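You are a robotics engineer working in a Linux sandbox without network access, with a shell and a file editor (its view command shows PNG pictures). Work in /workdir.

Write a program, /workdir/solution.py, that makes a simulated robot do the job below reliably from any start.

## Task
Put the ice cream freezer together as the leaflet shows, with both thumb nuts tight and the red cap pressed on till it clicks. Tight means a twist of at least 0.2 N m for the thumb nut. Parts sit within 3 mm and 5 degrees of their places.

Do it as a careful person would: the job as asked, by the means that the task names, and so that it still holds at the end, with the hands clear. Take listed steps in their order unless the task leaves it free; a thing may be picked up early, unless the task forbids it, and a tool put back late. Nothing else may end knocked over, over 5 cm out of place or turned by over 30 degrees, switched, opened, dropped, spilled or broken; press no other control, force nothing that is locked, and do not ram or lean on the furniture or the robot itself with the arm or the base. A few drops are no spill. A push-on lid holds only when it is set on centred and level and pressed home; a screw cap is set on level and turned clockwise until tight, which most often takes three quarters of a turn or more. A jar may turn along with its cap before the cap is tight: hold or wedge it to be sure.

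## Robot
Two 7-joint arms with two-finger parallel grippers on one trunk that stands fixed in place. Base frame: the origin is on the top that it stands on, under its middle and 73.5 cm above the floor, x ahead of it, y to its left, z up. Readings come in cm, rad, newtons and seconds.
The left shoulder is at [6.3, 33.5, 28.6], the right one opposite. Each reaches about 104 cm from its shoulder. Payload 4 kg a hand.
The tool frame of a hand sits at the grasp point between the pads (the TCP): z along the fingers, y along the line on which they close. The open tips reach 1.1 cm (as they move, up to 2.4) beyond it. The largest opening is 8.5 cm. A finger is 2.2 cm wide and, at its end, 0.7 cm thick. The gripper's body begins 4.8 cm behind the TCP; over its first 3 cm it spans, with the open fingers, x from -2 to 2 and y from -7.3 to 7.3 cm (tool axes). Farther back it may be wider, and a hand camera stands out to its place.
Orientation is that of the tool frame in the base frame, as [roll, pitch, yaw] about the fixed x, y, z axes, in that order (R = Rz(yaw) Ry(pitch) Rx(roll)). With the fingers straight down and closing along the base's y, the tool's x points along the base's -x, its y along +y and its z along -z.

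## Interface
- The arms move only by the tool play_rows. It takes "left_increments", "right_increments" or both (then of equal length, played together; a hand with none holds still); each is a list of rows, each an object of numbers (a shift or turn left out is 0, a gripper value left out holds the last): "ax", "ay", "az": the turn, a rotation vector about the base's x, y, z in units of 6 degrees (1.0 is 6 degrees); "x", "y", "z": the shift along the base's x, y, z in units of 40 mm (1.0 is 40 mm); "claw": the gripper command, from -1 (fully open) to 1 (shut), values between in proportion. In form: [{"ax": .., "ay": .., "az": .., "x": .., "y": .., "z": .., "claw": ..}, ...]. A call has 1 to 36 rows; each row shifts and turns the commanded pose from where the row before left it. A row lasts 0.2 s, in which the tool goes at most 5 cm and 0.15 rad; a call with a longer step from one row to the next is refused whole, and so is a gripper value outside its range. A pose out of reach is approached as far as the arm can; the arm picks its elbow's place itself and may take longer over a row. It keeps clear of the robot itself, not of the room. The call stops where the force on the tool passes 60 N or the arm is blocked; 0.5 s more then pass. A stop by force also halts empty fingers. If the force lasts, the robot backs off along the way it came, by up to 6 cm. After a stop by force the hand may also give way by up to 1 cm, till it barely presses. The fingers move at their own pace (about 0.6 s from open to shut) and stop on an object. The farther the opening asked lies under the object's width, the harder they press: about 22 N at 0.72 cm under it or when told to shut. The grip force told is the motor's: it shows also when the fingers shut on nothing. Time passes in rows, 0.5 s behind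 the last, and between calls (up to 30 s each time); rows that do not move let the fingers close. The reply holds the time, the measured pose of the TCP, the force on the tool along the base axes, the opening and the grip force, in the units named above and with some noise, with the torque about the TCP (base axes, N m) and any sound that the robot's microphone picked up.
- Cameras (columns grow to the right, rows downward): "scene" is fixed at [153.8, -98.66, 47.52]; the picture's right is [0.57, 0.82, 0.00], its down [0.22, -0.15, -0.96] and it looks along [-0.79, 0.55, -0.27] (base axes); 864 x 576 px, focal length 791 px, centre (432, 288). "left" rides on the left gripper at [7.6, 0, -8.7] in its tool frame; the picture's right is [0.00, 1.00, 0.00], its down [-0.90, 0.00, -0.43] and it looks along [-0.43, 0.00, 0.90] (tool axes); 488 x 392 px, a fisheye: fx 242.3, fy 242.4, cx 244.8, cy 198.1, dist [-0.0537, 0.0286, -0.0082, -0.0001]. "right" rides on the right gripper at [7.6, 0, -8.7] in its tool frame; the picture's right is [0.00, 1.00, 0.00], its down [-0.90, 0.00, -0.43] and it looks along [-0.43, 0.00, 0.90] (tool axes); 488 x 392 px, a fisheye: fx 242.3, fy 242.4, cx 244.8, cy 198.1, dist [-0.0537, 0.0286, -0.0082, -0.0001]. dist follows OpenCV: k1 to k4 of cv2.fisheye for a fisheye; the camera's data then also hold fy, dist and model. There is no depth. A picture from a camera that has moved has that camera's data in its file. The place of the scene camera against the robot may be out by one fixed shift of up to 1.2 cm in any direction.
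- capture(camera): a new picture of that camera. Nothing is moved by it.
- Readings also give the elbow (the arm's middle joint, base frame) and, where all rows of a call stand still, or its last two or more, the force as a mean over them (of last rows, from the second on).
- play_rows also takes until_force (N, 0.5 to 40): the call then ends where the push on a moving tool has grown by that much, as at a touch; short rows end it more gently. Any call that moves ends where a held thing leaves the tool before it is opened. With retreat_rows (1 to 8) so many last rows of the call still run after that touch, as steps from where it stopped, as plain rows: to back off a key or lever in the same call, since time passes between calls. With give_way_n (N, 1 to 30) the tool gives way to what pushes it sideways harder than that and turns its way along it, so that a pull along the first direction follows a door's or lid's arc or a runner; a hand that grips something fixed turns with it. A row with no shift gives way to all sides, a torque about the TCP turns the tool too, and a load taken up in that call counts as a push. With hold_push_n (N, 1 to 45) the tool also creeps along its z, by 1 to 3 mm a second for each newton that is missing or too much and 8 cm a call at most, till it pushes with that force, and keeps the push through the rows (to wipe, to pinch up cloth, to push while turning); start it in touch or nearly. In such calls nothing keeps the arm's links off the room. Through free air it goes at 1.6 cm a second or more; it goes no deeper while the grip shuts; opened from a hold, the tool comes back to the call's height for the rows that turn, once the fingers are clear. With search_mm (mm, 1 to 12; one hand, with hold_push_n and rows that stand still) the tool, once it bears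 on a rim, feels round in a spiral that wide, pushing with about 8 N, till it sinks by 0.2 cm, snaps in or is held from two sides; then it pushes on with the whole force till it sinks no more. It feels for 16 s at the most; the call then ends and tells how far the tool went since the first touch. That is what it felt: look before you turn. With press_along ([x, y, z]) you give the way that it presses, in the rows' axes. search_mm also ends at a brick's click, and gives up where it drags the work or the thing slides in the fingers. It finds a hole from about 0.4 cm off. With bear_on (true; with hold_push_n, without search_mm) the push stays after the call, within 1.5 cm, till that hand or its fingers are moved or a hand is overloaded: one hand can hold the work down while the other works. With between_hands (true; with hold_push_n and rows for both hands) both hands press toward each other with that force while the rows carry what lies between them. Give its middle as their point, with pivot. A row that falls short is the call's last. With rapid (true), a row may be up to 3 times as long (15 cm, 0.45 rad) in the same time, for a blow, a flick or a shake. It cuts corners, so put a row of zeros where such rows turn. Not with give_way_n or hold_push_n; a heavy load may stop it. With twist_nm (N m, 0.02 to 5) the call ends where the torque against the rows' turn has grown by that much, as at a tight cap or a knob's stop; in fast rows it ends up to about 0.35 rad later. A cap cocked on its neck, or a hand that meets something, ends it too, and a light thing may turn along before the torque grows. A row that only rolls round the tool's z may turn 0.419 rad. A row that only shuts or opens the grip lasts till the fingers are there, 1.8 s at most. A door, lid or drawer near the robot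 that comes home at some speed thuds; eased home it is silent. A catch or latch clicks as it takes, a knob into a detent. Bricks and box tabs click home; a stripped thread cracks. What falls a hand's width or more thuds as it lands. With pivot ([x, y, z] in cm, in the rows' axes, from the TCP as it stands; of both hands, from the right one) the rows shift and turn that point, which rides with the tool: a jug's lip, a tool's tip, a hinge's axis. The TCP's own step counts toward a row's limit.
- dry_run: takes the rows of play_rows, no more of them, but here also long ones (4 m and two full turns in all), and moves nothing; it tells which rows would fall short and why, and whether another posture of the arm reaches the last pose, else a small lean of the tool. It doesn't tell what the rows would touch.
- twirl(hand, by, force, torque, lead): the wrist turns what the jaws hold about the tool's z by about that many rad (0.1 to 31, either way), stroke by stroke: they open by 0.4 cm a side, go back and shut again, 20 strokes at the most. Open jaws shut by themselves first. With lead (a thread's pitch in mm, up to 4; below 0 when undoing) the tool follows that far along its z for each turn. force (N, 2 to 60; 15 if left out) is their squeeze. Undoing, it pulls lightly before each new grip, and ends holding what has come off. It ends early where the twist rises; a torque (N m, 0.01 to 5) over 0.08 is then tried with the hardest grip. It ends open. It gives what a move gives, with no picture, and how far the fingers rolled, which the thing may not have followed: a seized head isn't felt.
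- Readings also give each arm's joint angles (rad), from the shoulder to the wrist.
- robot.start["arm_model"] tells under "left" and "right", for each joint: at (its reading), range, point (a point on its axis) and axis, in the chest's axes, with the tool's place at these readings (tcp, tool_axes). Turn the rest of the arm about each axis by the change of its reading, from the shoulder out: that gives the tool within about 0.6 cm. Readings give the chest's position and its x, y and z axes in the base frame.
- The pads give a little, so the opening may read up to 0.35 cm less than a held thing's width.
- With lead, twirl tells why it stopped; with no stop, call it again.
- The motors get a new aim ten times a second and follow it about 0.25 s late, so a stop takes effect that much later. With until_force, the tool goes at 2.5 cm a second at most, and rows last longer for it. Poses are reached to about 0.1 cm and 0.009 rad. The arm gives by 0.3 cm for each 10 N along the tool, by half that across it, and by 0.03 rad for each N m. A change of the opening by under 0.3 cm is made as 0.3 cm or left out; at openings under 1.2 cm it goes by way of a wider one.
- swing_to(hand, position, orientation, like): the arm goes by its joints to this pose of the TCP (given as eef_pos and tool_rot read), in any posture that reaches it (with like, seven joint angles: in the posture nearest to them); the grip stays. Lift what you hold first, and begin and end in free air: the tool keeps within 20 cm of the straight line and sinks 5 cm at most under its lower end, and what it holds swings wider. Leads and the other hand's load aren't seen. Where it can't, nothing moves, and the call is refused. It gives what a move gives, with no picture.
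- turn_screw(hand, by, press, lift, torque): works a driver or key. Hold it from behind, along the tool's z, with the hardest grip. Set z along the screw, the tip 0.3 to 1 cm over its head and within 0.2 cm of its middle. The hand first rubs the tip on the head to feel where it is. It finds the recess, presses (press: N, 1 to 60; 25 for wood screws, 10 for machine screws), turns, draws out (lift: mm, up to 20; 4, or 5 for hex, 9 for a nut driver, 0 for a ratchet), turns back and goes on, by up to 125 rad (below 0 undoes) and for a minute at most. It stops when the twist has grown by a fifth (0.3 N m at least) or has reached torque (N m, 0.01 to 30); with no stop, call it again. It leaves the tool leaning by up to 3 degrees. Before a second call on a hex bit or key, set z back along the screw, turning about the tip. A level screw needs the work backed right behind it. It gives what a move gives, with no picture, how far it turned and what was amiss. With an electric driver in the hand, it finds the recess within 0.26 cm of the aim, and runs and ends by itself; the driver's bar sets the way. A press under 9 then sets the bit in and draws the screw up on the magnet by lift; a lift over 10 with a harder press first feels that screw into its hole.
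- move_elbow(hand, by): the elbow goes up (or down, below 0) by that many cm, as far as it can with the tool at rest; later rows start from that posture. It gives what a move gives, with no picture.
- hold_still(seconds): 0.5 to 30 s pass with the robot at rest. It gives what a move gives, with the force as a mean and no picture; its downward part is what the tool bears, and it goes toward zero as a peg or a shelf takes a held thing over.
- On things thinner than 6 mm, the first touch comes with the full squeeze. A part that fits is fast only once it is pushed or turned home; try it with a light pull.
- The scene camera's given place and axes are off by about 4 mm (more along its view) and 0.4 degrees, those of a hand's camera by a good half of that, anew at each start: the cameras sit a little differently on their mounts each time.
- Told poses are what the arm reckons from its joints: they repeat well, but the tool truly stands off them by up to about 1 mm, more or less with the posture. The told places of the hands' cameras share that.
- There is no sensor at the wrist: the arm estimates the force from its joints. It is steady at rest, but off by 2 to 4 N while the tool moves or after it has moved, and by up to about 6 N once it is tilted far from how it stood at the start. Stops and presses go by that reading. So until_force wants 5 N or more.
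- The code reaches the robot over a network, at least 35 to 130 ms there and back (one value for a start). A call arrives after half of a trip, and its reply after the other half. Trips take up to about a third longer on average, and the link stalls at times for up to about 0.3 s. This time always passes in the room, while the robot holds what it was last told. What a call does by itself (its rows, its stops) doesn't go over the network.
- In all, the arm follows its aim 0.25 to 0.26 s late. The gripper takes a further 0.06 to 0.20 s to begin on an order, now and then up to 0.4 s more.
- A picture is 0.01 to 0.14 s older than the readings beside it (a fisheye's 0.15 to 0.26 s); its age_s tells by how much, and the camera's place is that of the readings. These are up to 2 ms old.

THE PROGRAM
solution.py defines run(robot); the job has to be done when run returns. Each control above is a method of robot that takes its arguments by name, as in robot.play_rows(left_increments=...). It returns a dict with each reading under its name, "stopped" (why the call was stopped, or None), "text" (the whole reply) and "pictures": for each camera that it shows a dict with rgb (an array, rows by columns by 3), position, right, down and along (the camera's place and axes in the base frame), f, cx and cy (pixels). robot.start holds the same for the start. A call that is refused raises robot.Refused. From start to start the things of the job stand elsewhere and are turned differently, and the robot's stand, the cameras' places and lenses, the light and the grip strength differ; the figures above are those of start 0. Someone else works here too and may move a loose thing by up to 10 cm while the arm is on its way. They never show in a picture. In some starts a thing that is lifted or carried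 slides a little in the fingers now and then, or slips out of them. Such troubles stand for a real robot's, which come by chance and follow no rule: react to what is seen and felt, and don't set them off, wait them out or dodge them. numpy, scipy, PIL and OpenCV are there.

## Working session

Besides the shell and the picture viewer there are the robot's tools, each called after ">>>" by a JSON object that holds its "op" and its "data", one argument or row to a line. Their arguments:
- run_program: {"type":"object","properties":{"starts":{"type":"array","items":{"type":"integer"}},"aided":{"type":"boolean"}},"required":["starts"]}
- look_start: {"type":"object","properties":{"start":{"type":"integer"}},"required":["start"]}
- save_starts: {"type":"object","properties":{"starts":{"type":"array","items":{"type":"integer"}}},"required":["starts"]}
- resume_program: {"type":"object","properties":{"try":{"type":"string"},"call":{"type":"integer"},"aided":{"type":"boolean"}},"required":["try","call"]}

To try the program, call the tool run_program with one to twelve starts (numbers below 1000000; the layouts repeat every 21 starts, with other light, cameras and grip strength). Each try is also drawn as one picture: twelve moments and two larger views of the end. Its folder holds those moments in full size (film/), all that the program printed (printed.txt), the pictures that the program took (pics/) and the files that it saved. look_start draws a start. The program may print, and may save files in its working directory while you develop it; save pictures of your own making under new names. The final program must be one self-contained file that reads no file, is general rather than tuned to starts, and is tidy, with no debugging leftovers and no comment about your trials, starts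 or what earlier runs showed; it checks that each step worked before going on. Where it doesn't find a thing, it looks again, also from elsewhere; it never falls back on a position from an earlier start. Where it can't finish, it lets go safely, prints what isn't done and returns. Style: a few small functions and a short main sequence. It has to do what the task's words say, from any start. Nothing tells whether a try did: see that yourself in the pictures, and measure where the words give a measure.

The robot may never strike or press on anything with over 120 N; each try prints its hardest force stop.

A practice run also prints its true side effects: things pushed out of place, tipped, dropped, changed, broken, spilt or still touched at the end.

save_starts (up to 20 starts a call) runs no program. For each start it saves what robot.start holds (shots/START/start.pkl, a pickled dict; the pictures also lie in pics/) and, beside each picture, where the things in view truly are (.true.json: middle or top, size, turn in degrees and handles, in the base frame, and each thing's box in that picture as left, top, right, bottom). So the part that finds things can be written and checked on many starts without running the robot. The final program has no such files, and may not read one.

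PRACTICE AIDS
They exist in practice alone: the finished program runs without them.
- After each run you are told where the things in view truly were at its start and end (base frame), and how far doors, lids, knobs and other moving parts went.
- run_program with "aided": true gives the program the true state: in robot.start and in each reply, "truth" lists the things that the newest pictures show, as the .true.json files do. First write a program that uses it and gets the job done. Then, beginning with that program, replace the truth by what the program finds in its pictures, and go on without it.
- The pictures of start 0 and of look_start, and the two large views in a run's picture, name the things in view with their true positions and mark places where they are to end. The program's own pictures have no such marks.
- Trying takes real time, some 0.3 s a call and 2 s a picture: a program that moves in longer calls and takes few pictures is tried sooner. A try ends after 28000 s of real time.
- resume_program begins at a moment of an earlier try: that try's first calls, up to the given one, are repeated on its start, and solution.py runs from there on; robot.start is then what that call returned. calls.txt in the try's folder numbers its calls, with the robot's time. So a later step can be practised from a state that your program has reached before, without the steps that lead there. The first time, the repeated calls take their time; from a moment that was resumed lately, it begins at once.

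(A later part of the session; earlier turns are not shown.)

```bash
cd /workdir && cat src/d_arm.py src/e_cell.py
```

```text
# ---------------------------------------------------------------- the arm

UPPER_ARM, FOREARM, HAND_LENGTH = 42.08, 31.43, 30.95
JOINT_MARGIN = np.array([0.1, 0.1, 0.1, 0.06, 0.1, 0.08, 0.2])


def rows_between(start, goal, stride):
    """The rows of a straight move, each at most a stride long."""
    shift, spin = (goal - start)[:3, 3], step_of(goal @ inverse(start))[3:]
    count = int(max(np.linalg.norm(shift) / stride, np.linalg.norm(spin) / 0.1)) + 1
    values = np.concatenate([shift / 4, np.degrees(spin) / 6]) / count
    return [dict(zip(("x", "y", "z", "ax", "ay", "az"), values.tolist()))] * count


class Arm:
    """One arm: its readings, its kinematics and its plain moves."""

    def __init__(self, robot, side):
        self.robot, self.side, self.reply, self.sounds = robot, side, robot.start, []
        model = robot.start["arm_model"][side]
        chest = pose(robot.start["chest position"], np.transpose(robot.start["chest axes"]))
        self.zero, self.limits = np.array(model["at"]), np.array(model["range"])
        self.pivots, self.axes = apply(chest, np.array(model["point"])), unit(model["axis"]) @ chest[:3, :3].T
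        self.home = chest @ pose(model["tcp"], Rotation.from_matrix(np.transpose(model["tool_axes"])).as_matrix())
        self.shoulder = np.append(self.pivots[0, :2], self.pivots[1, 2])

    def read(self, name):
        return np.array(self.reply[f"{self.side}_{name}"], float)

    @property
    def tool(self):
        return pose(self.read("eef_pos"), Rotation.from_euler("xyz", self.read("tool_rot")).as_matrix())

    @property
    def opening(self):
        return float(self.read("grip_width"))

    def tool_at(self, joints):
        T = np.eye(4)
        for pivot, axis, angle in zip(self.pivots, self.axes, (joints - self.zero).T):
            T = T @ pose(pivot) @ turn(np.multiply.outer(angle, axis)) @ pose(-pivot)
        return T @ self.home

    def posture(self, tools):
        """The joint angles, with the elbow up, that reach tool poses."""
        x, y, z = np.moveaxis(tools[..., :3, 3] - HAND_LENGTH * tools[..., :3, 2] - self.shoulder, -1, 0)
        out, pan = np.hypot(x, y), np.arctan2(y, x)
        elbow = np.arccos(np.clip((out ** 2 + z ** 2 - UPPER_ARM ** 2 - FOREARM ** 2) / (2 * UPPER_ARM * FOREARM), -1, 1))
        lift = np.arctan2(out, z) - np.arctan2(FOREARM * np.sin(elbow), UPPER_ARM + FOREARM * np.cos(elbow))
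        M = turn(-np.multiply.outer(lift + elbow, Y)) @ turn(-np.multiply.outer(pan, Z)) @ tools
        side = np.where(M[..., 0, 2] < -0.5 * np.abs(M[..., 1, 2]), -1, 1)
        roll = -np.arctan2(side * M[..., 1, 2], side * M[..., 0, 2])
        spin = np.arctan2(side * M[..., 2, 1], side * M[..., 2, 0])
        return np.stack([pan, lift, 0 * pan, elbow, roll, side * tilt_of(M), spin], -1)

    def strain(self, tools):
        """How awkward tool poses are for the arm: 0 at ease, infinite out of reach."""
        joints = self.posture(tools)
        room = np.minimum(joints - self.limits[:, 0], self.limits[:, 1] - joints) - JOINT_MARGIN
        room[..., 3] = np.minimum(room[..., 3], joints[..., 3] - 0.3)
        locked_wrist = np.exp(-(joints[..., 5] / 0.3) ** 2)
        cost = np.exp(-np.abs(room) / 0.2).sum(-1) + 2 * locked_wrist + joints ** 2 @ [0.3, 0, 0, 0, 0.1, 0, 0.04]
        return np.where((room > 0).all(-1), cost, np.inf)

    def call(self, control, **arguments):
        """Use one of the robot's controls; returns why it was stopped, or an empty text."""
        try:
            self.reply = getattr(self.robot, control)(**arguments)
        except self.robot.Refused as refusal:
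            raise Trouble(f"{control} was refused: {refusal}") from refusal
        self.sounds += [row for row in self.reply["text"].splitlines() if "heard" in row]
        return self.reply["stopped"] or ""

    def play(self, rows, **options):
        for first in range(0, len(rows), 36):
            stopped = self.call("play_rows", **{f"{self.side}_increments": rows[first:first + 36]}, **options)
            if stopped:
                return stopped
        return ""

    def move(self, *goals, stride=3.0, **options):
        """Go straight from pose to pose; returns why the arm was stopped, if it was."""
        return self.play([row for leg in zip((self.tool, *goals), goals) for row in rows_between(*leg, stride)], **options)

    def settle(self, goal):
        """Go to a near pose and make up for what the arm falls short of it."""
        for _ in range(4):
            error = np.abs(step_of(inverse(self.tool) @ goal))
            if error[:3].max() > 0.02 or error[3:].max() > 0.002:
                self.move(goal, stride=1.0)

    def shift(self, by, **options):
        return self.move(pose(by) @ self.tool, **options)

    def swing(self, joints):
        """Go to a posture by the joints, or, where the robot will not, in rows along the same way."""
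        way = self.tool_at(np.linspace(self.read("joint angles"), joints, 20)[1:])
        try:
            return self.call("swing_to", hand=self.side, position=way[-1, :3, 3].tolist(), like=joints.tolist(),
                             orientation=Rotation.from_matrix(way[-1, :3, :3]).as_euler("xyz").tolist())
        except Trouble:
            return self.move(*way)

    def grip(self, opening):
        self.play([{"claw": float(np.clip(1 - 2 * opening / FULL_OPENING, -1, 1))}])


# ---------------------------------------------------------------- moving among the things

GUARD_N = 12.0


class Obstacles:
    """The table and the things on it, as they stand at one moment."""

    def __init__(self, board, things):
        cloud = np.concatenate([apply(thing.pose, thing.shape.cloud) for thing in (board, *things) if thing.pose is not None])
        self.cloud = cloud[np.unique((cloud / 0.4).round().astype(int) @ [1 << 20, 1 << 10, 1], return_index=True)[1]]
        self.to_board = None if board.pose is None else inverse(board.pose)

    def gap(self, body, T):
        """How far a body at a pose keeps from all of it, up to 5 cm."""
        corners, near = apply(T, body.corners), apply(inverse(T), self.cloud)
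        near = near[((near > body.corners.min(0) - 5) & (near < body.corners.max(0) + 5)).all(1)]
        gaps = [corners[:, 2], body.distance(near), LEAFLET_SIDE.distance(corners)]
        if self.to_board is not None:
            gaps.append(BOARD.distance(apply(self.to_board, corners)))
        return np.concatenate(gaps).min(initial=5)


class Mover:
    """Moves the arm so that the hand and what it holds keep clear of all that is known."""

    def __init__(self, arm, board, things):
        self.arm, self.board, self.things = arm, board, things
        self.fixed = [Thing("mast", MAST, pose()), Thing("pedestal", PEDESTAL, pose(arm.shoulder * [1, 1, 0]))]
        self.held, self.in_hand = None, None

    def standing(self, *others):
        """The things with a known place, but for the held one and those given."""
        return [thing for thing in self.things if thing.pose is not None and thing not in (self.held, *others)]

    def obstacles(self, *ignored):
        return Obstacles(self.board, self.standing(*ignored) + self.fixed)

    def hand(self, opening=None):
        return hand_body(round(4 * (self.arm.opening if opening is None else opening)) / 4)

    def load(self):
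        """The hand and what it holds, each with its pose in the tool frame."""
        return [(self.hand(), pose())] + ([(self.held.shape, self.in_hand)] if self.held else [])

    def headroom(self, tools):
        """How far the hand and its load stay above the tallest thing."""
        tallest = max([20] + [apply(thing.pose, thing.shape.corners)[:, 2].max() for thing in self.standing()])
        return np.min([apply(tools @ mount, body.corners)[..., 2].min(-1) for body, mount in self.load()], 0) - tallest

    def is_free(self, path, obstacles):
        """Whether the hand and its load keep 2.5 cm clear along a path, or as much as at its ends."""
        for body, mount in self.load():
            least = min(2.5, *(obstacles.gap(body, tool @ mount) for tool in path[[0, -1]])) - 0.2
            if any(obstacles.gap(body, tool @ mount) < least for tool in path[1:-1]):
                return False
        return True

    def is_straight(self, start, goal, obstacles):
        """Whether the arm can go straight from one pose to another."""
        path = line(start, goal, 4 + int(np.linalg.norm((goal - start)[:3, 3]) / 2))
        smooth = np.abs(np.diff(self.arm.posture(path), axis=0)).max() < 0.7
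        return smooth and np.isfinite(self.arm.strain(path[1:-1])).all() and self.is_free(path, obstacles)

    def way_up(self, tool, headroom, obstacles):
        """A pose above everything that lies straight from the given one, or None."""
        rise, inward = headroom - self.headroom(tool), unit((self.arm.shoulder - tool[:3, 3]) * [1, 1, 0])
        if rise < 0.2:
            return tool
        for aside in (0, 7, -7, 14, -14, 21, 28):
            high = pose(rise * Z + aside * inward) @ tool
            if np.isfinite(self.arm.strain(high)) and self.is_straight(tool, high, obstacles):
                return high
        return None

    def has_way(self, tool, obstacles):
        return self.way_up(tool, 3, obstacles) is not None

    def swings(self, begin, end, obstacles):
        """Postures that lead from one to another above everything, with the arm folded if need be."""
        folds = [[np.array([ends[0], -0.3, 0, 1.6, 0, 1.84, spin]) for ends in (begin, end)]
                 for spin in ((begin[6] + end[6]) / 2, 0, 1.5, -1.5, 2.7, -2.7)]
        for stops in ([begin, *detour, end] for detour in [[], *folds]):
            path = self.arm.tool_at(np.concatenate([np.linspace(a, b, 20) for a, b in zip(stops, stops[1:])]))
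            if self.headroom(path).min() > 2 and self.is_free(path, obstacles):
                return stops[1:]
        return None

    def low_road(self, start, goal, obstacles):
        """Straight legs that keep a load low while there is room and take it up only then; or None."""
        for via, lift in product(line(start, goal, 12)[::-1], (1.5, 5)):
            low, high = start[2, 3] + lift, max(start[2, 3] + lift, goal[2, 3])
            stops = [pose((height - tool[2, 3]) * Z) @ tool for tool, height in ((start, low), (via, low), (via, high), (goal, high))]
            roomy = all(obstacles.gap(body, stops[1] @ mount) > 3.5 for body, mount in self.load())
            if roomy and all(self.is_straight(*leg, obstacles) for leg in zip((start, *stops), (*stops, goal))):
                return [*stops, goal]
        return None

    def route(self, goal):
        """The legs of a way to a pose: straight if it is near, low with a load, else up, over and down; or None."""
        start, joints, obstacles = self.arm.tool, self.arm.read("joint angles"), self.obstacles()
        if np.abs(self.arm.posture(goal) - joints).max() < 1 and self.is_straight(start, goal, obstacles):
            return [goal]
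        if self.held and np.abs(self.arm.posture(start) - joints).max() < 1 and (legs := self.low_road(start, goal, obstacles)):
            return legs
        for headroom in (3, 8):
            first, second = (self.way_up(tool, headroom, obstacles) for tool in (start, goal))
            if first is not None and second is not None:
                begin = joints + self.arm.posture(first) - self.arm.posture(start)
                if stops := self.swings(begin, self.arm.posture(second), obstacles):
                    return [first, *stops, goal]
        return None

    def check(self, stopped):
        if self.held and self.arm.opening < 0.15 or "left the tool" in stopped:
            if self.held:
                self.held.pose = pose((self.arm.tool @ self.in_hand)[:3, 3] * (X + Y) + BOARD_TOP * Z)
            self.held = None
            raise Trouble("it slipped out of the fingers")
        if stopped:
            raise Trouble(f"the arm was stopped: {stopped}")

    def glide(self, goal):
        """A straight move; down among the things it is slow and ends at any touch."""
        way = (goal - self.arm.tool)[:3, 3]
        careful = way[2] < -0.3 * np.linalg.norm(way) and self.headroom(goal) < 2
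        self.check(self.arm.move(goal, stride=2.0, **({"until_force": GUARD_N} if careful else {})))

    def follow(self, legs):
        if legs is None:
            raise Trouble("there is no free way for the arm")
        for leg in legs:
            if leg.ndim == 1:
                self.check(self.arm.swing(leg))
            else:
                self.glide(leg)

    def travel(self, goal):
        self.follow(self.route(goal))

    def viewpoints(self, target, distance, eyes, spin):
        """Tool poses that aim the camera at a point, the best first."""
        leans = [0 * Z] + [lean * turn(a * Z)[:3, 0] for lean in (0.35, 0.7) for a in around(6)]
        axes = np.array([turn(lean) @ turn(yaw * Z) @ DOWN for lean in leans for yaw in around(8)])[:, None, None, :3, :3]
        gazes = unit(list(product((0, -0.2, -0.45), (-0.4, 0, 0.4), [1])))[:, None]
        ranges = distance * np.array([1, 1.3, 1.7])
        sights = (axes @ gazes[..., None])[..., 0]
        tools = pose(target - ranges[:, None] * sights - axes @ CAMERA, axes)
        joints = self.arm.posture(tools)
        cost = (self.arm.strain(tools) + tilt_of(tools @ DOWN) + 3 * ranges / distance + np.abs(gazes[..., 1])
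                + 8 * np.maximum(sights[..., 2] + 0.75, 0) + 0.7 * np.abs(joints - self.arm.read("joint angles")).max(-1))
        for eye in eyes:
            cost = cost + 4 * np.exp(8 * (sights @ unit(target - eye) - 1))
        if spin is not None:
            cost = cost + 3 * np.abs(joints[..., 6] - spin)
        return tools.reshape(-1, 4, 4)[np.argsort(cost, axis=None)[:np.isfinite(cost).sum()]]

    def face(self, target, distance, eyes, subject=None, spin=None):
        """Go where the camera sees a point, and not from the places it was seen from before."""
        tools, obstacles = self.viewpoints(target, distance, eyes, spin), self.obstacles()
        if subject is None:
            tools = tools[self.headroom(tools) > 3]
        others = self.standing(subject) + self.fixed if subject else []
        usable = (tool for screens in (others, []) for tool in tools if obstacles.gap(self.hand(), tool) > 3.5
                  and not any(screen.hides(target[None], apply(tool, CAMERA[None])).any() for screen in screens))
        self.follow(next(filter(None, map(self.route, islice(usable, 20))), None))
```

```bash
cd /workdir && cat src/f_scout.py src/g_hand.py
```

```text
# ---------------------------------------------------------------- looking about

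OVERVIEW_LINES = (-22, -30, -14)


class Scout:
    """Takes pictures with the hand's camera and keeps the poses of all things up to date."""

    def __init__(self, mover, tub):
        self.mover, self.arm, self.board, self.tub, self.mount = mover, mover.arm, mover.board, tub, pose()
        self.camera_to_tool = inverse(camera_pose(self.arm.robot.start["pictures"][self.arm.side])) @ self.arm.tool
        self.eyes = []

    def snap(self):
        self.mover.check(self.arm.call("hold_still", seconds=0.5))
        picture = self.arm.robot.capture(camera=self.arm.side)["pictures"][self.arm.side]
        tool, held = camera_pose(picture) @ self.camera_to_tool, self.mover.held
        riders = [Thing("hand", gripper_body(round(4 * self.arm.opening) / 4), tool)]
        return View(picture, riders + ([Thing(held.name, held.shape, tool @ self.mover.in_hand)] if held else []), self.mount)

    def views_of(self, point, distance, spins, subject=None):
        """One view of a point for each angle of the wrist (None for any), each from another side."""
        views = []
        for spin in spins:
            self.mover.face(np.array(point, float), distance, self.eyes[-len(spins):], subject, spin)
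            views.append(self.snap())
            self.eyes.append(views[-1].eye)
        return views

    def close_ups(self, thing):
        return self.views_of(thing.centre, 17 + thing.shape.radius, [None] * 3, thing)

    def overview(self, y):
        return [view for x in (85, 58, 31, 4) for view in self.views_of((x, y, 0), 38, [None] * 2)]

    def others(self, thing):
        return self.mover.standing(thing) + self.mover.fixed

    def search(self, thing, views, near=None, decoys=(), patience=5):
        """Look for a thing in some views, near a point or all over the table; returns the quality and the pose."""
        low, high = TABLE if near is None else np.clip([near - 13, near + 13], *TABLE)
        top, known, loose = min(2 + 1.1 * thing.shape.radius, 14) * Z, [*self.others(thing), *decoys], thing is not self.tub
        found = Search(thing.shape, low, high + top, views, known, self.board).best(loose, patience)
        if loose and found[0] < FAIR_FIT:
            on_tub = Search(thing.shape, self.tub.centre - (11, 11, 8), self.tub.centre + 11, views, known, self.board)
            found = max(found, on_tub.best(loose, patience), key=lambda fit: fit[0] - 0.1 * (fit is not found))
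        return found

    def survey(self):
        """Find the board, the tub and, roughly, all parts; the tub also shows how the camera sits on the hand."""
        for y in OVERVIEW_LINES:
            self.tub.pose, views = None, self.overview(y)
            self.board.pose, _ = find_board(views, self.others(None))
            _, self.tub.pose = self.search(self.tub, views)
            views += self.views_of(self.tub.centre, 30, (-2.3, -0.8, 0.8, 2.3))
            self.tub.pose, fit = refine(TUB, self.tub.pose, views, self.others(self.tub), doubt_of(X + Y, 0.1 * Z),
                                        (10, 8, 6, 4, 3, 2, 2, 1.5, 1.5), calibrate=True)
            if fit > GOOD_FIT:
                self.board.pose, _ = find_board(views, self.others(None))
                for part in sorted(self.mover.things[1:], key=lambda part: -part.shape.area):
                    _, part.pose = self.search(part, views)
                return
            self.mount[:] = pose()
        raise Failure("the tub was not found")

    def examine(self, thing):
        """Measure a thing from close by, starting where it is thought to be; returns whether it was found."""
        for _ in range(3):
            aim = thing.centre
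            quality, found = self.search(thing, self.close_ups(thing), aim, patience=60)
            if quality < FAIR_FIT / 2:
                break
            if tilt_of(found) * thing.shape.radius < 0.15:
                found = level(found @ pose(thing.shape.middle)) @ pose(-thing.shape.middle)
            self.update(thing, found)
            if quality > FAIR_FIT and np.linalg.norm(thing.centre - aim) < 3:
                return True
        return False

    def locate(self, thing):
        """Measure a thing. Where it is not found, look over the whole table again."""
        decoys = []
        while not self.examine(thing):
            if len(decoys) == len(OVERVIEW_LINES):
                raise Failure(f"the {thing.name} was not found")
            self.update(thing, self.search(thing, self.overview(OVERVIEW_LINES[len(decoys)]), decoys=decoys, patience=30)[1])
            decoys.append(copy(thing))

    def update(self, thing, found):
        """Note a thing's new pose; all that is mounted goes with the tub."""
        if thing is self.tub:
            found = found @ turn(np.pi * (found[:3, 0] @ thing.pose[:3, 0] < 0) * Z)
            for part in self.mover.standing(thing):
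                if part.mounted:
                    part.pose = found @ inverse(thing.pose) @ part.pose
        thing.pose = found

    def track(self, thing, views, doubt, shape=None, least=FAIR_FIT):
        """Measure a thing that is about where it was, by its whole shape or a piece; returns whether it is there."""
        found, fit = refit(shape or thing.shape, thing.pose, views, self.others(thing), doubt)
        if fit > least:
            self.update(thing, found)
        return fit > least

    def track_tub(self, views):
        if not self.track(self.tub, views, doubt_of(0.3 * (X + Y), 0.03 * Z)):
            self.locate(self.tub)
            raise Trouble("the tub was not where it had been")

    def gauge_load(self, views, aside=0.03):
        """Measure how the held part lies in the fingers. It is taken to have swung or slid only if that fits clearly better."""
        mover, own = self.mover, [view.from_hand() for view in views]
        pads = inverse(mover.in_hand) @ pose((tip_reach(self.arm.opening) - 0.7) * Z)
        firm, swung = doubt_of((aside, 0.05, 0), (0.003, 0.002, 0.04), pads), doubt_of((aside, 0.05, 0), (0.005, 0.08, 0.02), pads)
        slid = doubt_of((0.1, 0.05, 0.45), (0.01, 0.06, 0.02), pads)
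        fits = [refit(mover.held.shape, mover.in_hand, own, [], doubt, tries, enough=0.7)
                for doubt, tries in ((firm, 6), (swung, 12), (slid, 30))]
        found, fit = fits[np.argmax([fit - handicap for (_, fit), handicap in zip(fits, (0, 0.04, 0.09))])]
        if fit > FAIR_FIT / 2:
            mover.in_hand = found
        for view in views:
            view.riders[1:] = [Thing(mover.held.name, mover.held.shape, view.riders[0].pose @ mover.in_hand)]


# ---------------------------------------------------------------- picking up and setting down

SPARE_OPENING, STANDOFF, TOUCH_N = 1.6, 7.0, 6.0


def lean_of(tools):
    return tilt_of(tools @ DOWN)


def backed(tools, by=STANDOFF):
    return tools @ pose(-by * Z)


def cheapest(costs):
    """The indices of the finite costs, the lowest first."""
    order = np.argsort(costs, axis=None)[:np.isfinite(costs).sum()]
    return zip(*np.unravel_index(order, costs.shape))


class Handler:
    """Picks parts up and sets them down."""

    def __init__(self, mover, scout):
        self.mover, self.scout, self.arm, self.tub = mover, scout, mover.arm, scout.tub

    def strain(self, tools, rise):
        """How awkward it is to work at tool poses, and to leave them backward or upward."""
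        return np.max([self.arm.strain(each) for each in (tools, backed(tools), pose(rise * Z) @ tools)], 0)

    def has_room(self, tool, width, obstacles, margin=0.2):
        """Whether the hand, opened for a width, can come to a pose from behind."""
        return all(obstacles.gap(self.mover.hand(width + SPARE_OPENING), backed(tool, by)) > margin for by in (0, 1, 2.5, 4.5, 7))

    def hover_height(self, part):
        """How far over its seat a part is clear of the studs and the shaft."""
        return (18.9 if part.shape in (CAN, DASHER) else 21.3) - part.height

    def seat_costs(self, part, grasps):
        """For each grasp and each of the part's seats, how awkward it is to put it there."""
        return self.strain(part.seats(self.tub) @ grasps[:, None], self.hover_height(part))

    def choose_seat(self, part, grasp, width, obstacles):
        """Which of its seats a part is best put into with a grasp, or None."""
        seats, costs = part.seats(self.tub), self.seat_costs(part, grasp[None])[0]
        tools = seats @ grasp
        costs += 0.2 * np.abs(self.arm.posture(tools) - self.arm.read("joint angles")).max(1)
        free = (k for margin in (0.8, 0.1) for k, in cheapest(costs) if self.has_room(tools[k], width, obstacles, margin))
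        return next(free, None)

    def choose_grasp(self, part, shunned):
        """The best grasp of a part, a way to it, and whether it will do for mounting, not just for a better place."""
        tools, leans = part.pose @ part.grasps, lean_of(part.grasps)
        around_it, without_it = self.mover.obstacles(), self.mover.obstacles(part)
        costs = part.costs + self.strain(tools, 4) + lean_of(tools) ** 2 + np.where(lean_of(tools) < 1.3, 0, np.inf)
        for tool in shunned:
            costs += 3 * np.exp(-np.linalg.norm((tools - tool)[:, :3], axis=(1, 2)) ** 2)
        direct = (leans < 0.27) & (part.costs < 2.9)
        mounting = np.full(len(tools), np.inf)
        mounting[direct] = self.seat_costs(part, part.grasps[direct]).min(1) + 6 * leans[direct]
        for mounts, k in cheapest(costs + np.array([6 + 2 * leans + 6 * np.maximum(leans - 0.8, 0), mounting])):
            if self.has_room(tools[k], part.widths[k], around_it) and self.mover.has_way(backed(tools[k]), around_it):
                if not mounts or self.choose_seat(part, part.grasps[k], part.widths[k], without_it) is not None:
                    return k, bool(mounts)
        raise Trouble("there is no way to grip it")

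    def pick(self, part, k):
        """Take a part up with one of its grasps, after a last look at it."""
        self.arm.grip(part.widths[k] + SPARE_OPENING)
        self.mover.travel(backed(part.pose @ part.grasps[k]))
        before, upright = part.centre, pose(axes=part.pose[:3, :3].T)
        seen = self.scout.track(part, [self.scout.snap()], doubt_of(0.2 * (X + Y), 0.002, upright), least=0.3)
        if not seen or np.linalg.norm(part.centre - before) > 0.6:
            raise Trouble("it is no longer where it was")
        goal = part.pose @ part.grasps[k]
        self.mover.check(self.arm.move(backed(goal, 0.8), stride=0.5, until_force=8))
        self.lower(goal)
        self.arm.grip(0)
        if not -0.45 < self.arm.opening - part.widths[k] < 0.35 or self.arm.opening < 0.15:
            raise Trouble("the fingers did not close on it as they should")
        self.mover.held, self.mover.in_hand, part.mounted = part, inverse(self.arm.tool) @ part.pose, False
        self.lift()
        self.scout.gauge_load([self.scout.snap()], aside=0.15)

    def lift(self):
        """Raise the held part straight up till it is free."""
        held, obstacles = self.arm.tool @ self.mover.in_hand, self.mover.obstacles()
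        rise = next((rise for rise in range(3, 22) if obstacles.gap(self.mover.held.shape, pose(rise * Z) @ held) > 1.2), 3)
        self.mover.check(self.arm.shift(rise * Z, stride=0.6))

    def lower(self, *goals):
        """Go slowly from pose to pose, till something is touched."""
        stopped = self.arm.move(*goals, stride=0.12, until_force=TOUCH_N)
        self.mover.check("" if "as much as was asked" in stopped else stopped)

    def release(self):
        """Open the fingers and draw them back."""
        part, self.mover.held = self.mover.held, None
        if part:
            part.pose = self.arm.tool @ self.mover.in_hand
        self.arm.grip(self.arm.opening + SPARE_OPENING)
        self.arm.move(backed(self.arm.tool), stride=1.0)

    def resting_places(self):
        """Tool poses that put the held part on a free spot of the board, the most upright and handy first."""
        mover, shape = self.mover, self.mover.held.shape
        spots = apply(mover.board.pose, np.array(list(product(range(-32, 33, 3), range(-12, 13, 3), [BOARD_TOP]))))
        handy = self.arm.strain(pose(spots + 5 * Z) @ DOWN) + self.arm.strain(pose(spots + 22 * Z) @ DOWN)
        taken = np.concatenate([apply(thing.pose, thing.shape.cloud[::5]) for thing in self.scout.others(None)])
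        room = np.linalg.norm(spots[:, None, :2] - taken[:, :2], axis=2).min(1)
        inside = (BOARD.corners.max(0) - np.abs(apply(inverse(mover.board.pose), spots)))[:, :2].min(1)
        handy += 0.5 * np.maximum(min(shape.radius, 5) + 9 - room, 0) + 0.5 * np.maximum(min(shape.radius, 5) + 5 - inside, 0)
        spots, handy = spots[np.argsort(handy)[:30]], np.sort(handy)[:30]
        upright = (level(self.arm.tool @ mover.in_hand) @ inverse(mover.in_hand))[:3, :3]
        tips = turn(np.outer(np.linspace(0, 1, 7), step_of(level(pose(axes=upright) @ DOWN) @ inverse(pose(axes=upright) @ DOWN))[3:]))
        tools = turn(around(12)[:, None, None] * Z) @ tips @ pose(axes=upright)
        parts = tools @ mover.in_hand
        lowest = apply(parts, shape.corners)[..., 2].min(-1)
        drop = np.maximum(lowest + 0.25 - apply(tools, mover.hand().corners)[..., 2].min(-1), 0)
        offsets = -apply(parts, shape.middle[None])[..., 0, :] * (X + Y) + (drop - lowest)[..., None] * Z
        tools = pose(spots[:, None, None] + offsets) @ tools
        costs = handy[:, None, None] + self.strain(tools, 5) + lean_of(tools) ** 2 + 8 * tilt_of(parts) + 3 * drop
        return (tools[index] for index in cheapest(costs))

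    def set_down(self):
        """Stand the held part on the board."""
        mover, obstacles = self.mover, self.mover.obstacles()
        for tool in islice(self.resting_places(), 400):
            feet = apply(tool @ mover.in_hand, mover.held.shape.corners)
            if (ground_height(mover.board, feet).all() and obstacles.gap(mover.held.shape, pose(3 * Z) @ tool @ mover.in_hand) > 2.5
                    and self.has_room(tool, self.arm.opening, obstacles, 0.05) and (legs := mover.route(pose(4 * Z) @ tool))):
                mover.follow(legs)
                self.lower(pose(-0.1 * Z) @ tool)
                return self.release()
        raise Trouble("there is no place to set it down")

    def get_clear(self):
        """Whatever has happened: put down what is still held, and take the open hand out from among the things."""
        if self.mover.held:
            self.lift()
            self.set_down()
        elif self.mover.headroom(self.arm.tool) < 2:
            self.release()
```

```bash
cd /workdir && cat src/h_job.py; cat dev/tracer.py; cat tools/sum.py; cat tools/dev.sh; cat tools/build.py
```

```text
# ---------------------------------------------------------------- the job

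ATTEMPTS, PECKS = 10, 45
RUN_DOWN_NM, TIGHT_NM, THREAD_MM, NUT_TRAVEL = 0.07, 0.27, 1.25, 0.7


class Fitter:
    """Mounts the parts on the tub."""

    def __init__(self, robot):
        self.arm, self.spare_arm = Arm(robot, "right"), Arm(robot, "left")
        self.tub, self.parts = freezer()
        self.mover = Mover(self.arm, Thing("board", BOARD), [self.tub, *self.parts])
        self.scout = Scout(self.mover, self.tub)
        self.handler = Handler(self.mover, self.scout)

    def park_spare_arm(self):
        arm = self.spare_arm
        arm.shift((46 - arm.tool[2, 3]) * Z)
        arm.move(pose((40, 24, 46), arm.tool[:3, :3]))

    def tool_for(self, part, seat, height, offset=0 * Z):
        """The tool pose that holds a part over one of its seats."""
        return pose(height * Z + offset) @ part.seats(self.tub)[seat] @ inverse(self.mover.in_hand)

    def height_of(self, part):
        """How far the held part is over its seat."""
        return (self.arm.tool @ self.mover.in_hand)[2, 3] - self.tub.pose[2, 3] - part.height

    def sight(self, part, seat):
        """From both sides of its seat, measure the held part and what it goes onto."""
        hover, views = self.tool_for(part, seat, self.handler.hover_height(part)), []
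        self.mover.travel(hover)
        for side in BOTH:
            aside = hover @ pose(side * (2.5 + part.shape.corners[:, 1].max()) * Y)
            if np.isfinite(self.arm.strain(aside)) and self.mover.is_straight(self.arm.tool, aside, self.mover.obstacles()):
                self.mover.glide(aside)
            views.append(self.scout.snap())
        self.scout.gauge_load(views)
        self.scout.track_tub(views)
        for spot, _ in part.stages:
            self.scout.track(spot.thing, views, doubt_of(0.1 * (X + Y), 0), spot.edges, least=0.3)

    def feel_down(self, part, seat, offset, floor):
        """Lower the held part to a height over its seat; where it catches, lift it a little and try it just beside.

        Returns the offset from the seat with which it got there.
        """
        centre, caught_at, tries, height = offset, np.inf, 0, self.height_of(part)
        self.arm.settle(self.tool_for(part, seat, height, offset))
        while tries <= PECKS:
            way = [self.tool_for(part, seat, each, offset) for each in (height, floor - 0.5)]
            self.handler.lower(pose((height - self.height_of(part)) * Z) @ self.arm.tool, *way)
            if self.height_of(part) > floor + 0.35:
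                self.scout.gauge_load([self.scout.snap()])
            reached = self.height_of(part)
            if reached < floor + 0.35:
                return offset
            centre, caught_at, tries = (offset, reached, 1) if reached < caught_at - 0.45 else (centre, caught_at, tries + 1)
            aside = (0.1 + 0.006 * tries) * np.sqrt(0.755 * tries % 1) * np.array([1.15 * np.cos(3.58 * tries), np.sin(3.58 * tries), 0])
            offset, height = centre + self.arm.tool[:3, :3] @ aside * (X + Y), reached + 0.45
        raise Trouble("it would not go into its place")

    def insert(self, part, seat):
        """Bring the held part down into its seat, stage by stage; what the aim was off in one is allowed for in the next."""
        error = 0 * Z
        self.mover.glide(self.tool_for(part, seat, self.handler.hover_height(part)))
        for spot, floor in part.stages:
            aim = spot.place - part.spot.place
            error = self.feel_down(part, seat, aim + error, floor) - aim

    def lies_in_seat(self, part, rise=0.0):
        errors = step_of(inverse(part.seats(self.tub)) @ part.pose) - np.append(rise * Z, 0 * Z)
        error = errors[np.abs(errors[:, 5]).argmin()]
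        askew = np.linalg.norm(error[3:5]) > 0.12 or len(errors) == 2 and abs(error[5]) > 0.08
        return np.linalg.norm(error[:2]) < 0.4 and abs(error[2]) < 0.3 and not askew

    def is_seated(self, part, rise=0.0):
        """Look whether a part sits in its place."""
        views = self.scout.views_of(part.pose[:3, 3] * (X + Y) + 22.5 * Z, 17, [None] * 2, part)
        self.scout.track_tub(views)
        part.mounted = self.scout.track(part, views, doubt_of(0.15, (0.01, 0.01, 0.03)), least=0.3)
        return part.mounted and self.lies_in_seat(part, rise)

    def put_on(self, part, shunned):
        """One try to mount a part; one that lies badly is only brought to a better place. Returns whether it is on."""
        self.scout.locate(part)
        if self.lies_in_seat(part):
            part.mounted = True
            return True
        grasp, mounts = self.handler.choose_grasp(part, shunned)
        shunned.append(part.pose @ part.grasps[grasp])
        self.handler.pick(part, grasp)
        seat = self.handler.choose_seat(part, inverse(self.mover.in_hand), self.arm.opening, self.mover.obstacles())
        if not mounts or seat is None:
            self.handler.set_down()
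            return False
        self.sight(part, seat)
        self.insert(part, seat)
        self.handler.release()
        part.mounted = True
        return self.is_seated(part)

    def persist(self, step, part, *details):
        """Try a step with a part till it works."""
        troubled = False
        for _ in range(ATTEMPTS):
            try:
                if troubled:
                    self.handler.get_clear()
                troubled = False
                if step(part, *details):
                    return
            except Trouble as trouble:
                print(f"{part.name}: {trouble}; trying again")
                troubled = True
        raise Failure(f"all tries with the {part.name} went wrong")

    def reach_over(self, part, opening, height):
        """Bring the fingers, pointing down, over a mounted part and their tips to a height over its foot."""
        self.arm.grip(opening)
        x, y, _ = part.seats(self.tub)[0, :3, 3]
        tools = pose((x, y, part.pose[2, 3] + height + tip_reach(opening))) @ turn(around(24)[:, None] * Z) @ DOWN
        obstacles, costs = self.mover.obstacles(part), self.arm.strain(backed(tools)) + np.abs(self.arm.posture(tools)[:, 6])
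        tool = next((tools[k] for k, in cheapest(costs) if obstacles.gap(self.mover.hand(), tools[k]) > 0.2), None)
        if tool is None:
            raise Trouble(f"the {part.name} cannot be reached")
        self.mover.travel(backed(tool, 4))
        self.arm.settle(backed(tool, 4))
        self.handler.lower(tool)
        self.arm.settle(pose((tool[0, 3], tool[1, 3], self.arm.tool[2, 3]), tool[:3, :3]))

    def twirl(self, by, torque):
        """Turn the nut between the fingers clockwise; returns whether the twist rose to the torque."""
        return "rose to the torque" in self.arm.call("twirl", hand="right", by=by, torque=torque, lead=THREAD_MM)

    def tighten(self, nut):
        """Run a nut down its stud and twist it till the wrist feels the torque; returns whether it is down and tight."""
        self.reach_over(nut, 4.0, 0.45)
        tight = any(self.twirl(15, RUN_DOWN_NM) for _ in range(4)) and any(self.twirl(0.4, TIGHT_NM) for _ in range(3))
        self.handler.release()
        return self.is_seated(nut, -NUT_TRAVEL) and tight

    def press_home(self, cap, forces):
        """Press the cap with the shut finger tips, harder at each try; returns whether it has clicked."""
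        if not self.has_clicked():
            self.reach_over(cap, 0, 2.2)
            self.arm.shift(-2 * Z, stride=0.08, until_force=next(forces, 35))
            self.arm.shift(5 * Z)
        return self.has_clicked() and self.is_seated(cap)

    def has_clicked(self):
        return any("snap" in sound for sound in self.arm.sounds)

    def fit(self, part):
        """Put a part on, and fasten it if it is a nut or the cap."""
        self.arm.sounds.clear()
        self.persist(self.put_on, part, [])
        if part.shape is NUT:
            self.persist(self.tighten, part)
        if part.shape is CAP:
            self.persist(self.press_home, part, iter((15, 22, 30)))

    def withdraw(self):
        """Leave the hand empty and clear of everything."""
        try:
            self.handler.get_clear()
        except Trouble:
            self.arm.shift(-self.arm.tool[2, 3] * Z, stride=0.3, until_force=TOUCH_N)
            self.handler.release()


def run(robot):
    fitter = Fitter(robot)
    to_do = list(fitter.parts)
    try:
        fitter.park_spare_arm()
        fitter.scout.survey()
        while to_do:
            fitter.fit(to_do[0])
            to_do.pop(0)
        print("The freezer is put together.")
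    except (Failure, Trouble) as reason:
        print(f"Stopped, as {reason}. Not fitted: {', '.join(part.name for part in to_do)}.")
    fitter.withdraw()
"""Wraps core with logging (log.txt) and picture keeping (trace.pkl)."""
import core,time,pickle,traceback,functools,os
from core import *
np.set_printoptions(precision=2,suppress=True,linewidth=200)
NAMES={'tub':'pine','can':'cream can','dasher':'dasher','lid':'can lid','bridge':'top bridge','crank':'freezer crank','red cap':'crank cap'}
S=dict(truth=[],t0=time.time(),arm=None,n=0,depth=0,pics=[],fits=[],last=None)
def log(*a):
    t=S['arm'].reply['time_s'] if S['arm'] else 0
    print(f"[{t:6.1f} {time.time()-S['t0']:4.0f} #{S['n']}]",' '*S['depth'],*a,file=open('log.txt','a'))
def versus(thing,T=None):
    T=thing.pose if T is None else T
    if T is None: return 'none'
    c=T[:3]@np.append(thing.shape.middle,1); key=NAMES.get(thing.name,'thumb')
    ts=[t for t in S['truth'] if t['name'].startswith(key) and 'centre' in t]
    s=f"{thing.name} {c} tilt {np.degrees(tilt_of(T)):.1f} yaw {np.degrees(yaw_of(T)):.1f}"
    if ts:
        t=min(ts,key=lambda t:np.linalg.norm(c-t['centre'])); s+=f" | err {c-t['centre']} true tilt {t['tilt']} yaw {t['yaw']}"
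    return s
def wrap(cls,name,after=None,enter=False):
    f=getattr(cls,name)
    @functools.wraps(f)
    def g(self,*a,**k):
        if enter: log('>',name,*[x.name for x in a if isinstance(x,Thing)]); S['depth']+=1
        try: r=f(self,*a,**k)
        except Trouble as e:
            if enter: log('! ',name,e)
            raise
        finally:
            if enter: S['depth']-=1
        if after:
            s=after(self,r,*a,**k)
            if s: log(name,s)
        return r
    setattr(cls,name,g)
class Robot:
    def __init__(s,r): s._r=r; s.start=r.start; s.Refused=r.Refused
    def __getattr__(s,n):
        f=getattr(s._r,n)
        def g(**k):
            try: r=f(**k)
            except s.Refused as e: log('   ~ REFUSED',n,e,S['arm'].read('joint angles'),np.round(k.get('like',0),2),np.round(k.get('position',0),1)); raise
            S['n']+=1
            if n=='capture': S['truth']=r.get('truth',[]); S['last']=r['pictures'][k['camera']]
            else:
                extra=[l for l in r['text'].splitlines() if l.startswith(('heard','fingers rolled','strokes'))]
                st=r['stopped'] or ''
                if extra or st and 'as much as was asked' not in st: log('   ~',n,extra,st[:110])
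            return r
        return g
def on_snap(self,v):
    m=self.mover; S['pics'].append(dict(pic={k:x for k,x in S['last'].items() if k!='rgb'},jpg=cv2.imencode('.png',S['last']['rgb'])[1],tool=v.riders[0].pose,opening=self.arm.opening,mount=self.mount.copy(),truth=S['truth'],
        held=m.held and m.held.name,in_hand=m.in_hand,n=S['n'],things={t.name:t.pose for t in m.things+[m.board]})); v.index=len(S['pics'])-1
_refine=core.refine
def refine2(*a,**k):
    r=_refine(*a,**k); S['fits'].append(r[1]); return r
core.refine=refine2
_refit=core.refit; S['refits']=[]
def refit2(*a,**k):
    r=_refit(*a,**k); S['refits'].append(r[1]); return r
core.refit=refit2
def shares():
    f=S['fits'][:]; S['fits'].clear(); return f"fit {max(f):.2f}/{len(f)}" if f else ''
def install():
    wrap(Scout,'snap',on_snap)
    wrap(Scout,'survey',lambda s,r: f"mount {step_of(s.mount)*[1,1,1,57,57,57]}\n"+'\n'.join('      '+versus(t) for t in s.mover.things),True)
    wrap(Scout,'search',lambda s,r,t,views,*a,**k: f"q {r[0]:.2f} {shares()} p{views[0].index}-{views[-1].index} "+versus(t,r[1]))
    wrap(Scout,'locate',None,True)
    wrap(Scout,'track',lambda s,r,t,views,*a,**k: f"{r} {shares()} p{views[-1].index} "+versus(t))
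    def load(s,r,views,**k):
        f=S['refits'][-3:]; S['fits'].clear(); h=s.mover.in_hand
        return f"fits {np.array(f)} p{views[-1].index} in hand {h[:3,3]} z {np.degrees(h[:2,2])} "+versus(s.mover.held,views[-1].riders[0].pose@h)
    wrap(Scout,'gauge_load',load)
    wrap(Handler,'choose_grasp',lambda s,r,p,*a: f"{r} cost {p.costs[r[0]]:.1f} lean {np.degrees(lean_of(p.grasps[r[0]])):.0f} tool tilt {np.degrees(lean_of(p.pose@p.grasps[r[0]])):.0f} q {s.arm.posture(p.pose@p.grasps[r[0]]).round(1)}")
    wrap(Handler,'pick',lambda s,r,*a: f"opening {s.arm.opening}",True); wrap(Handler,'set_down',None,True)
    def low(s,r,*goals):
        goal=goals[-1]; x=f"short {(s.arm.tool-goal)[:3,3]} F {s.arm.read('contact_force')}"
        return x+(f" part at {(s.arm.tool@s.mover.in_hand)[:3,3]}" if s.mover.held else '')
    wrap(Handler,'lower',low)
    for n in ('sight','insert','fit','tighten','press_home'): wrap(Fitter,n,None,True)
    wrap(Handler,'get_clear',None,True); wrap(Mover,'follow',lambda s,r,legs: s.held and f"{['swing' if l.ndim==1 else l[:3,3].round(0).tolist() for l in legs]}")
    wrap(Fitter,'is_seated',lambda s,r,p,*a: f"{r} off seat {p.pose[:3,3]-p.seats(s.tub)[0,:3,3]} off tub {p.pose[:2,3]-s.tub.pose[:2,3]}")
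    init=Fitter.__init__
    def init2(self,robot): init(self,robot); S['arm']=self.arm; S['fitter']=self
    Fitter.__init__=init2
def run(robot,main=None):
    install()
    try: (main or core.run)(Robot(robot))
    except Exception: print(traceback.format_exc()[-700:]); log(traceback.format_exc())
    pickle.dump(S['pics'],open('trace.pkl','wb')); log('end')
import sys,re,glob
"""sum.py RUN [from_call [to_call]] : condensed log"""
for d in sorted(glob.glob(f'/workdir/runs/{sys.argv[1]}')):
    lo=int(sys.argv[2]) if len(sys.argv)>2 else 0; hi=int(sys.argv[3]) if len(sys.argv)>3 else 1e9
    print('==',d.split('/')[-1]); pecks=None
    for l in open(d+'/log.txt'):
        m=re.match(r'\[ *([\d.]+) +(\d+) #(\d+)\] +(.*)',l)
        if not m or not lo<=int(m[3])<=hi: continue
        t,n,x=float(m[1]),m[3],m[4]
        if pecks is not None and not x.startswith(('lower','gauge_load','~')): print('      pecks:',' '.join(pecks)); pecks=None
        if x.startswith('> insert'): pecks=[]; continue
        if pecks is not None:
            if x.startswith('lower'): pecks.append(re.search(r'part at \[(.*)\]',x)[1].split()[2][:4] if 'part at' in x else '-')
            if x.startswith('~'): pecks.append(x[:70])
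            continue
        x=re.sub(r' +',' ',x).replace('[ ','[').replace(' ]',']').replace('np.int64','')
        if x.startswith('> fit') or x.startswith(('!','~','> tighten','> set_down','> get_clear','Trace','choose_grasp','is_seated','end')): print(f'{t:.0f}s #{n}',x[:150])
        elif x.startswith('search') and 'locate' and float(x.split()[2])<0.5 and t>60: print(f'   #{n}',x[:170])
        elif x.startswith('track False'): print(f'   #{n}',x[:170])
cd /workdir; python tools/build.py; echo "from tracer import run" | cat <(echo "import sys; sys.path.insert(0,'/workdir/dev')") - > solution.py
import glob,sys
src=''.join(open(f).read() for f in sorted(glob.glob('/workdir/src/[a-z]_*.py')))
open('/workdir/dev/core.py','w').write(src.rstrip('\n')+'\n')
if len(sys.argv)>1: open('/workdir/solution.py','w').write(src.rstrip('\n')+'\n')
print(src.count('\n'),'lines')
```

```bash
cd /workdir && bash tools/dev.sh && cat solution.py && ls runs | tail -5 && df -h /workdir | tail -1
```

```text
1398 lines
import sys; sys.path.insert(0,'/workdir/dev')
from tracer import run
029_start8
030_start1
030_start13
030_start7
030_start9
/dev/vda        252G  3.1G   79G   4% /
```

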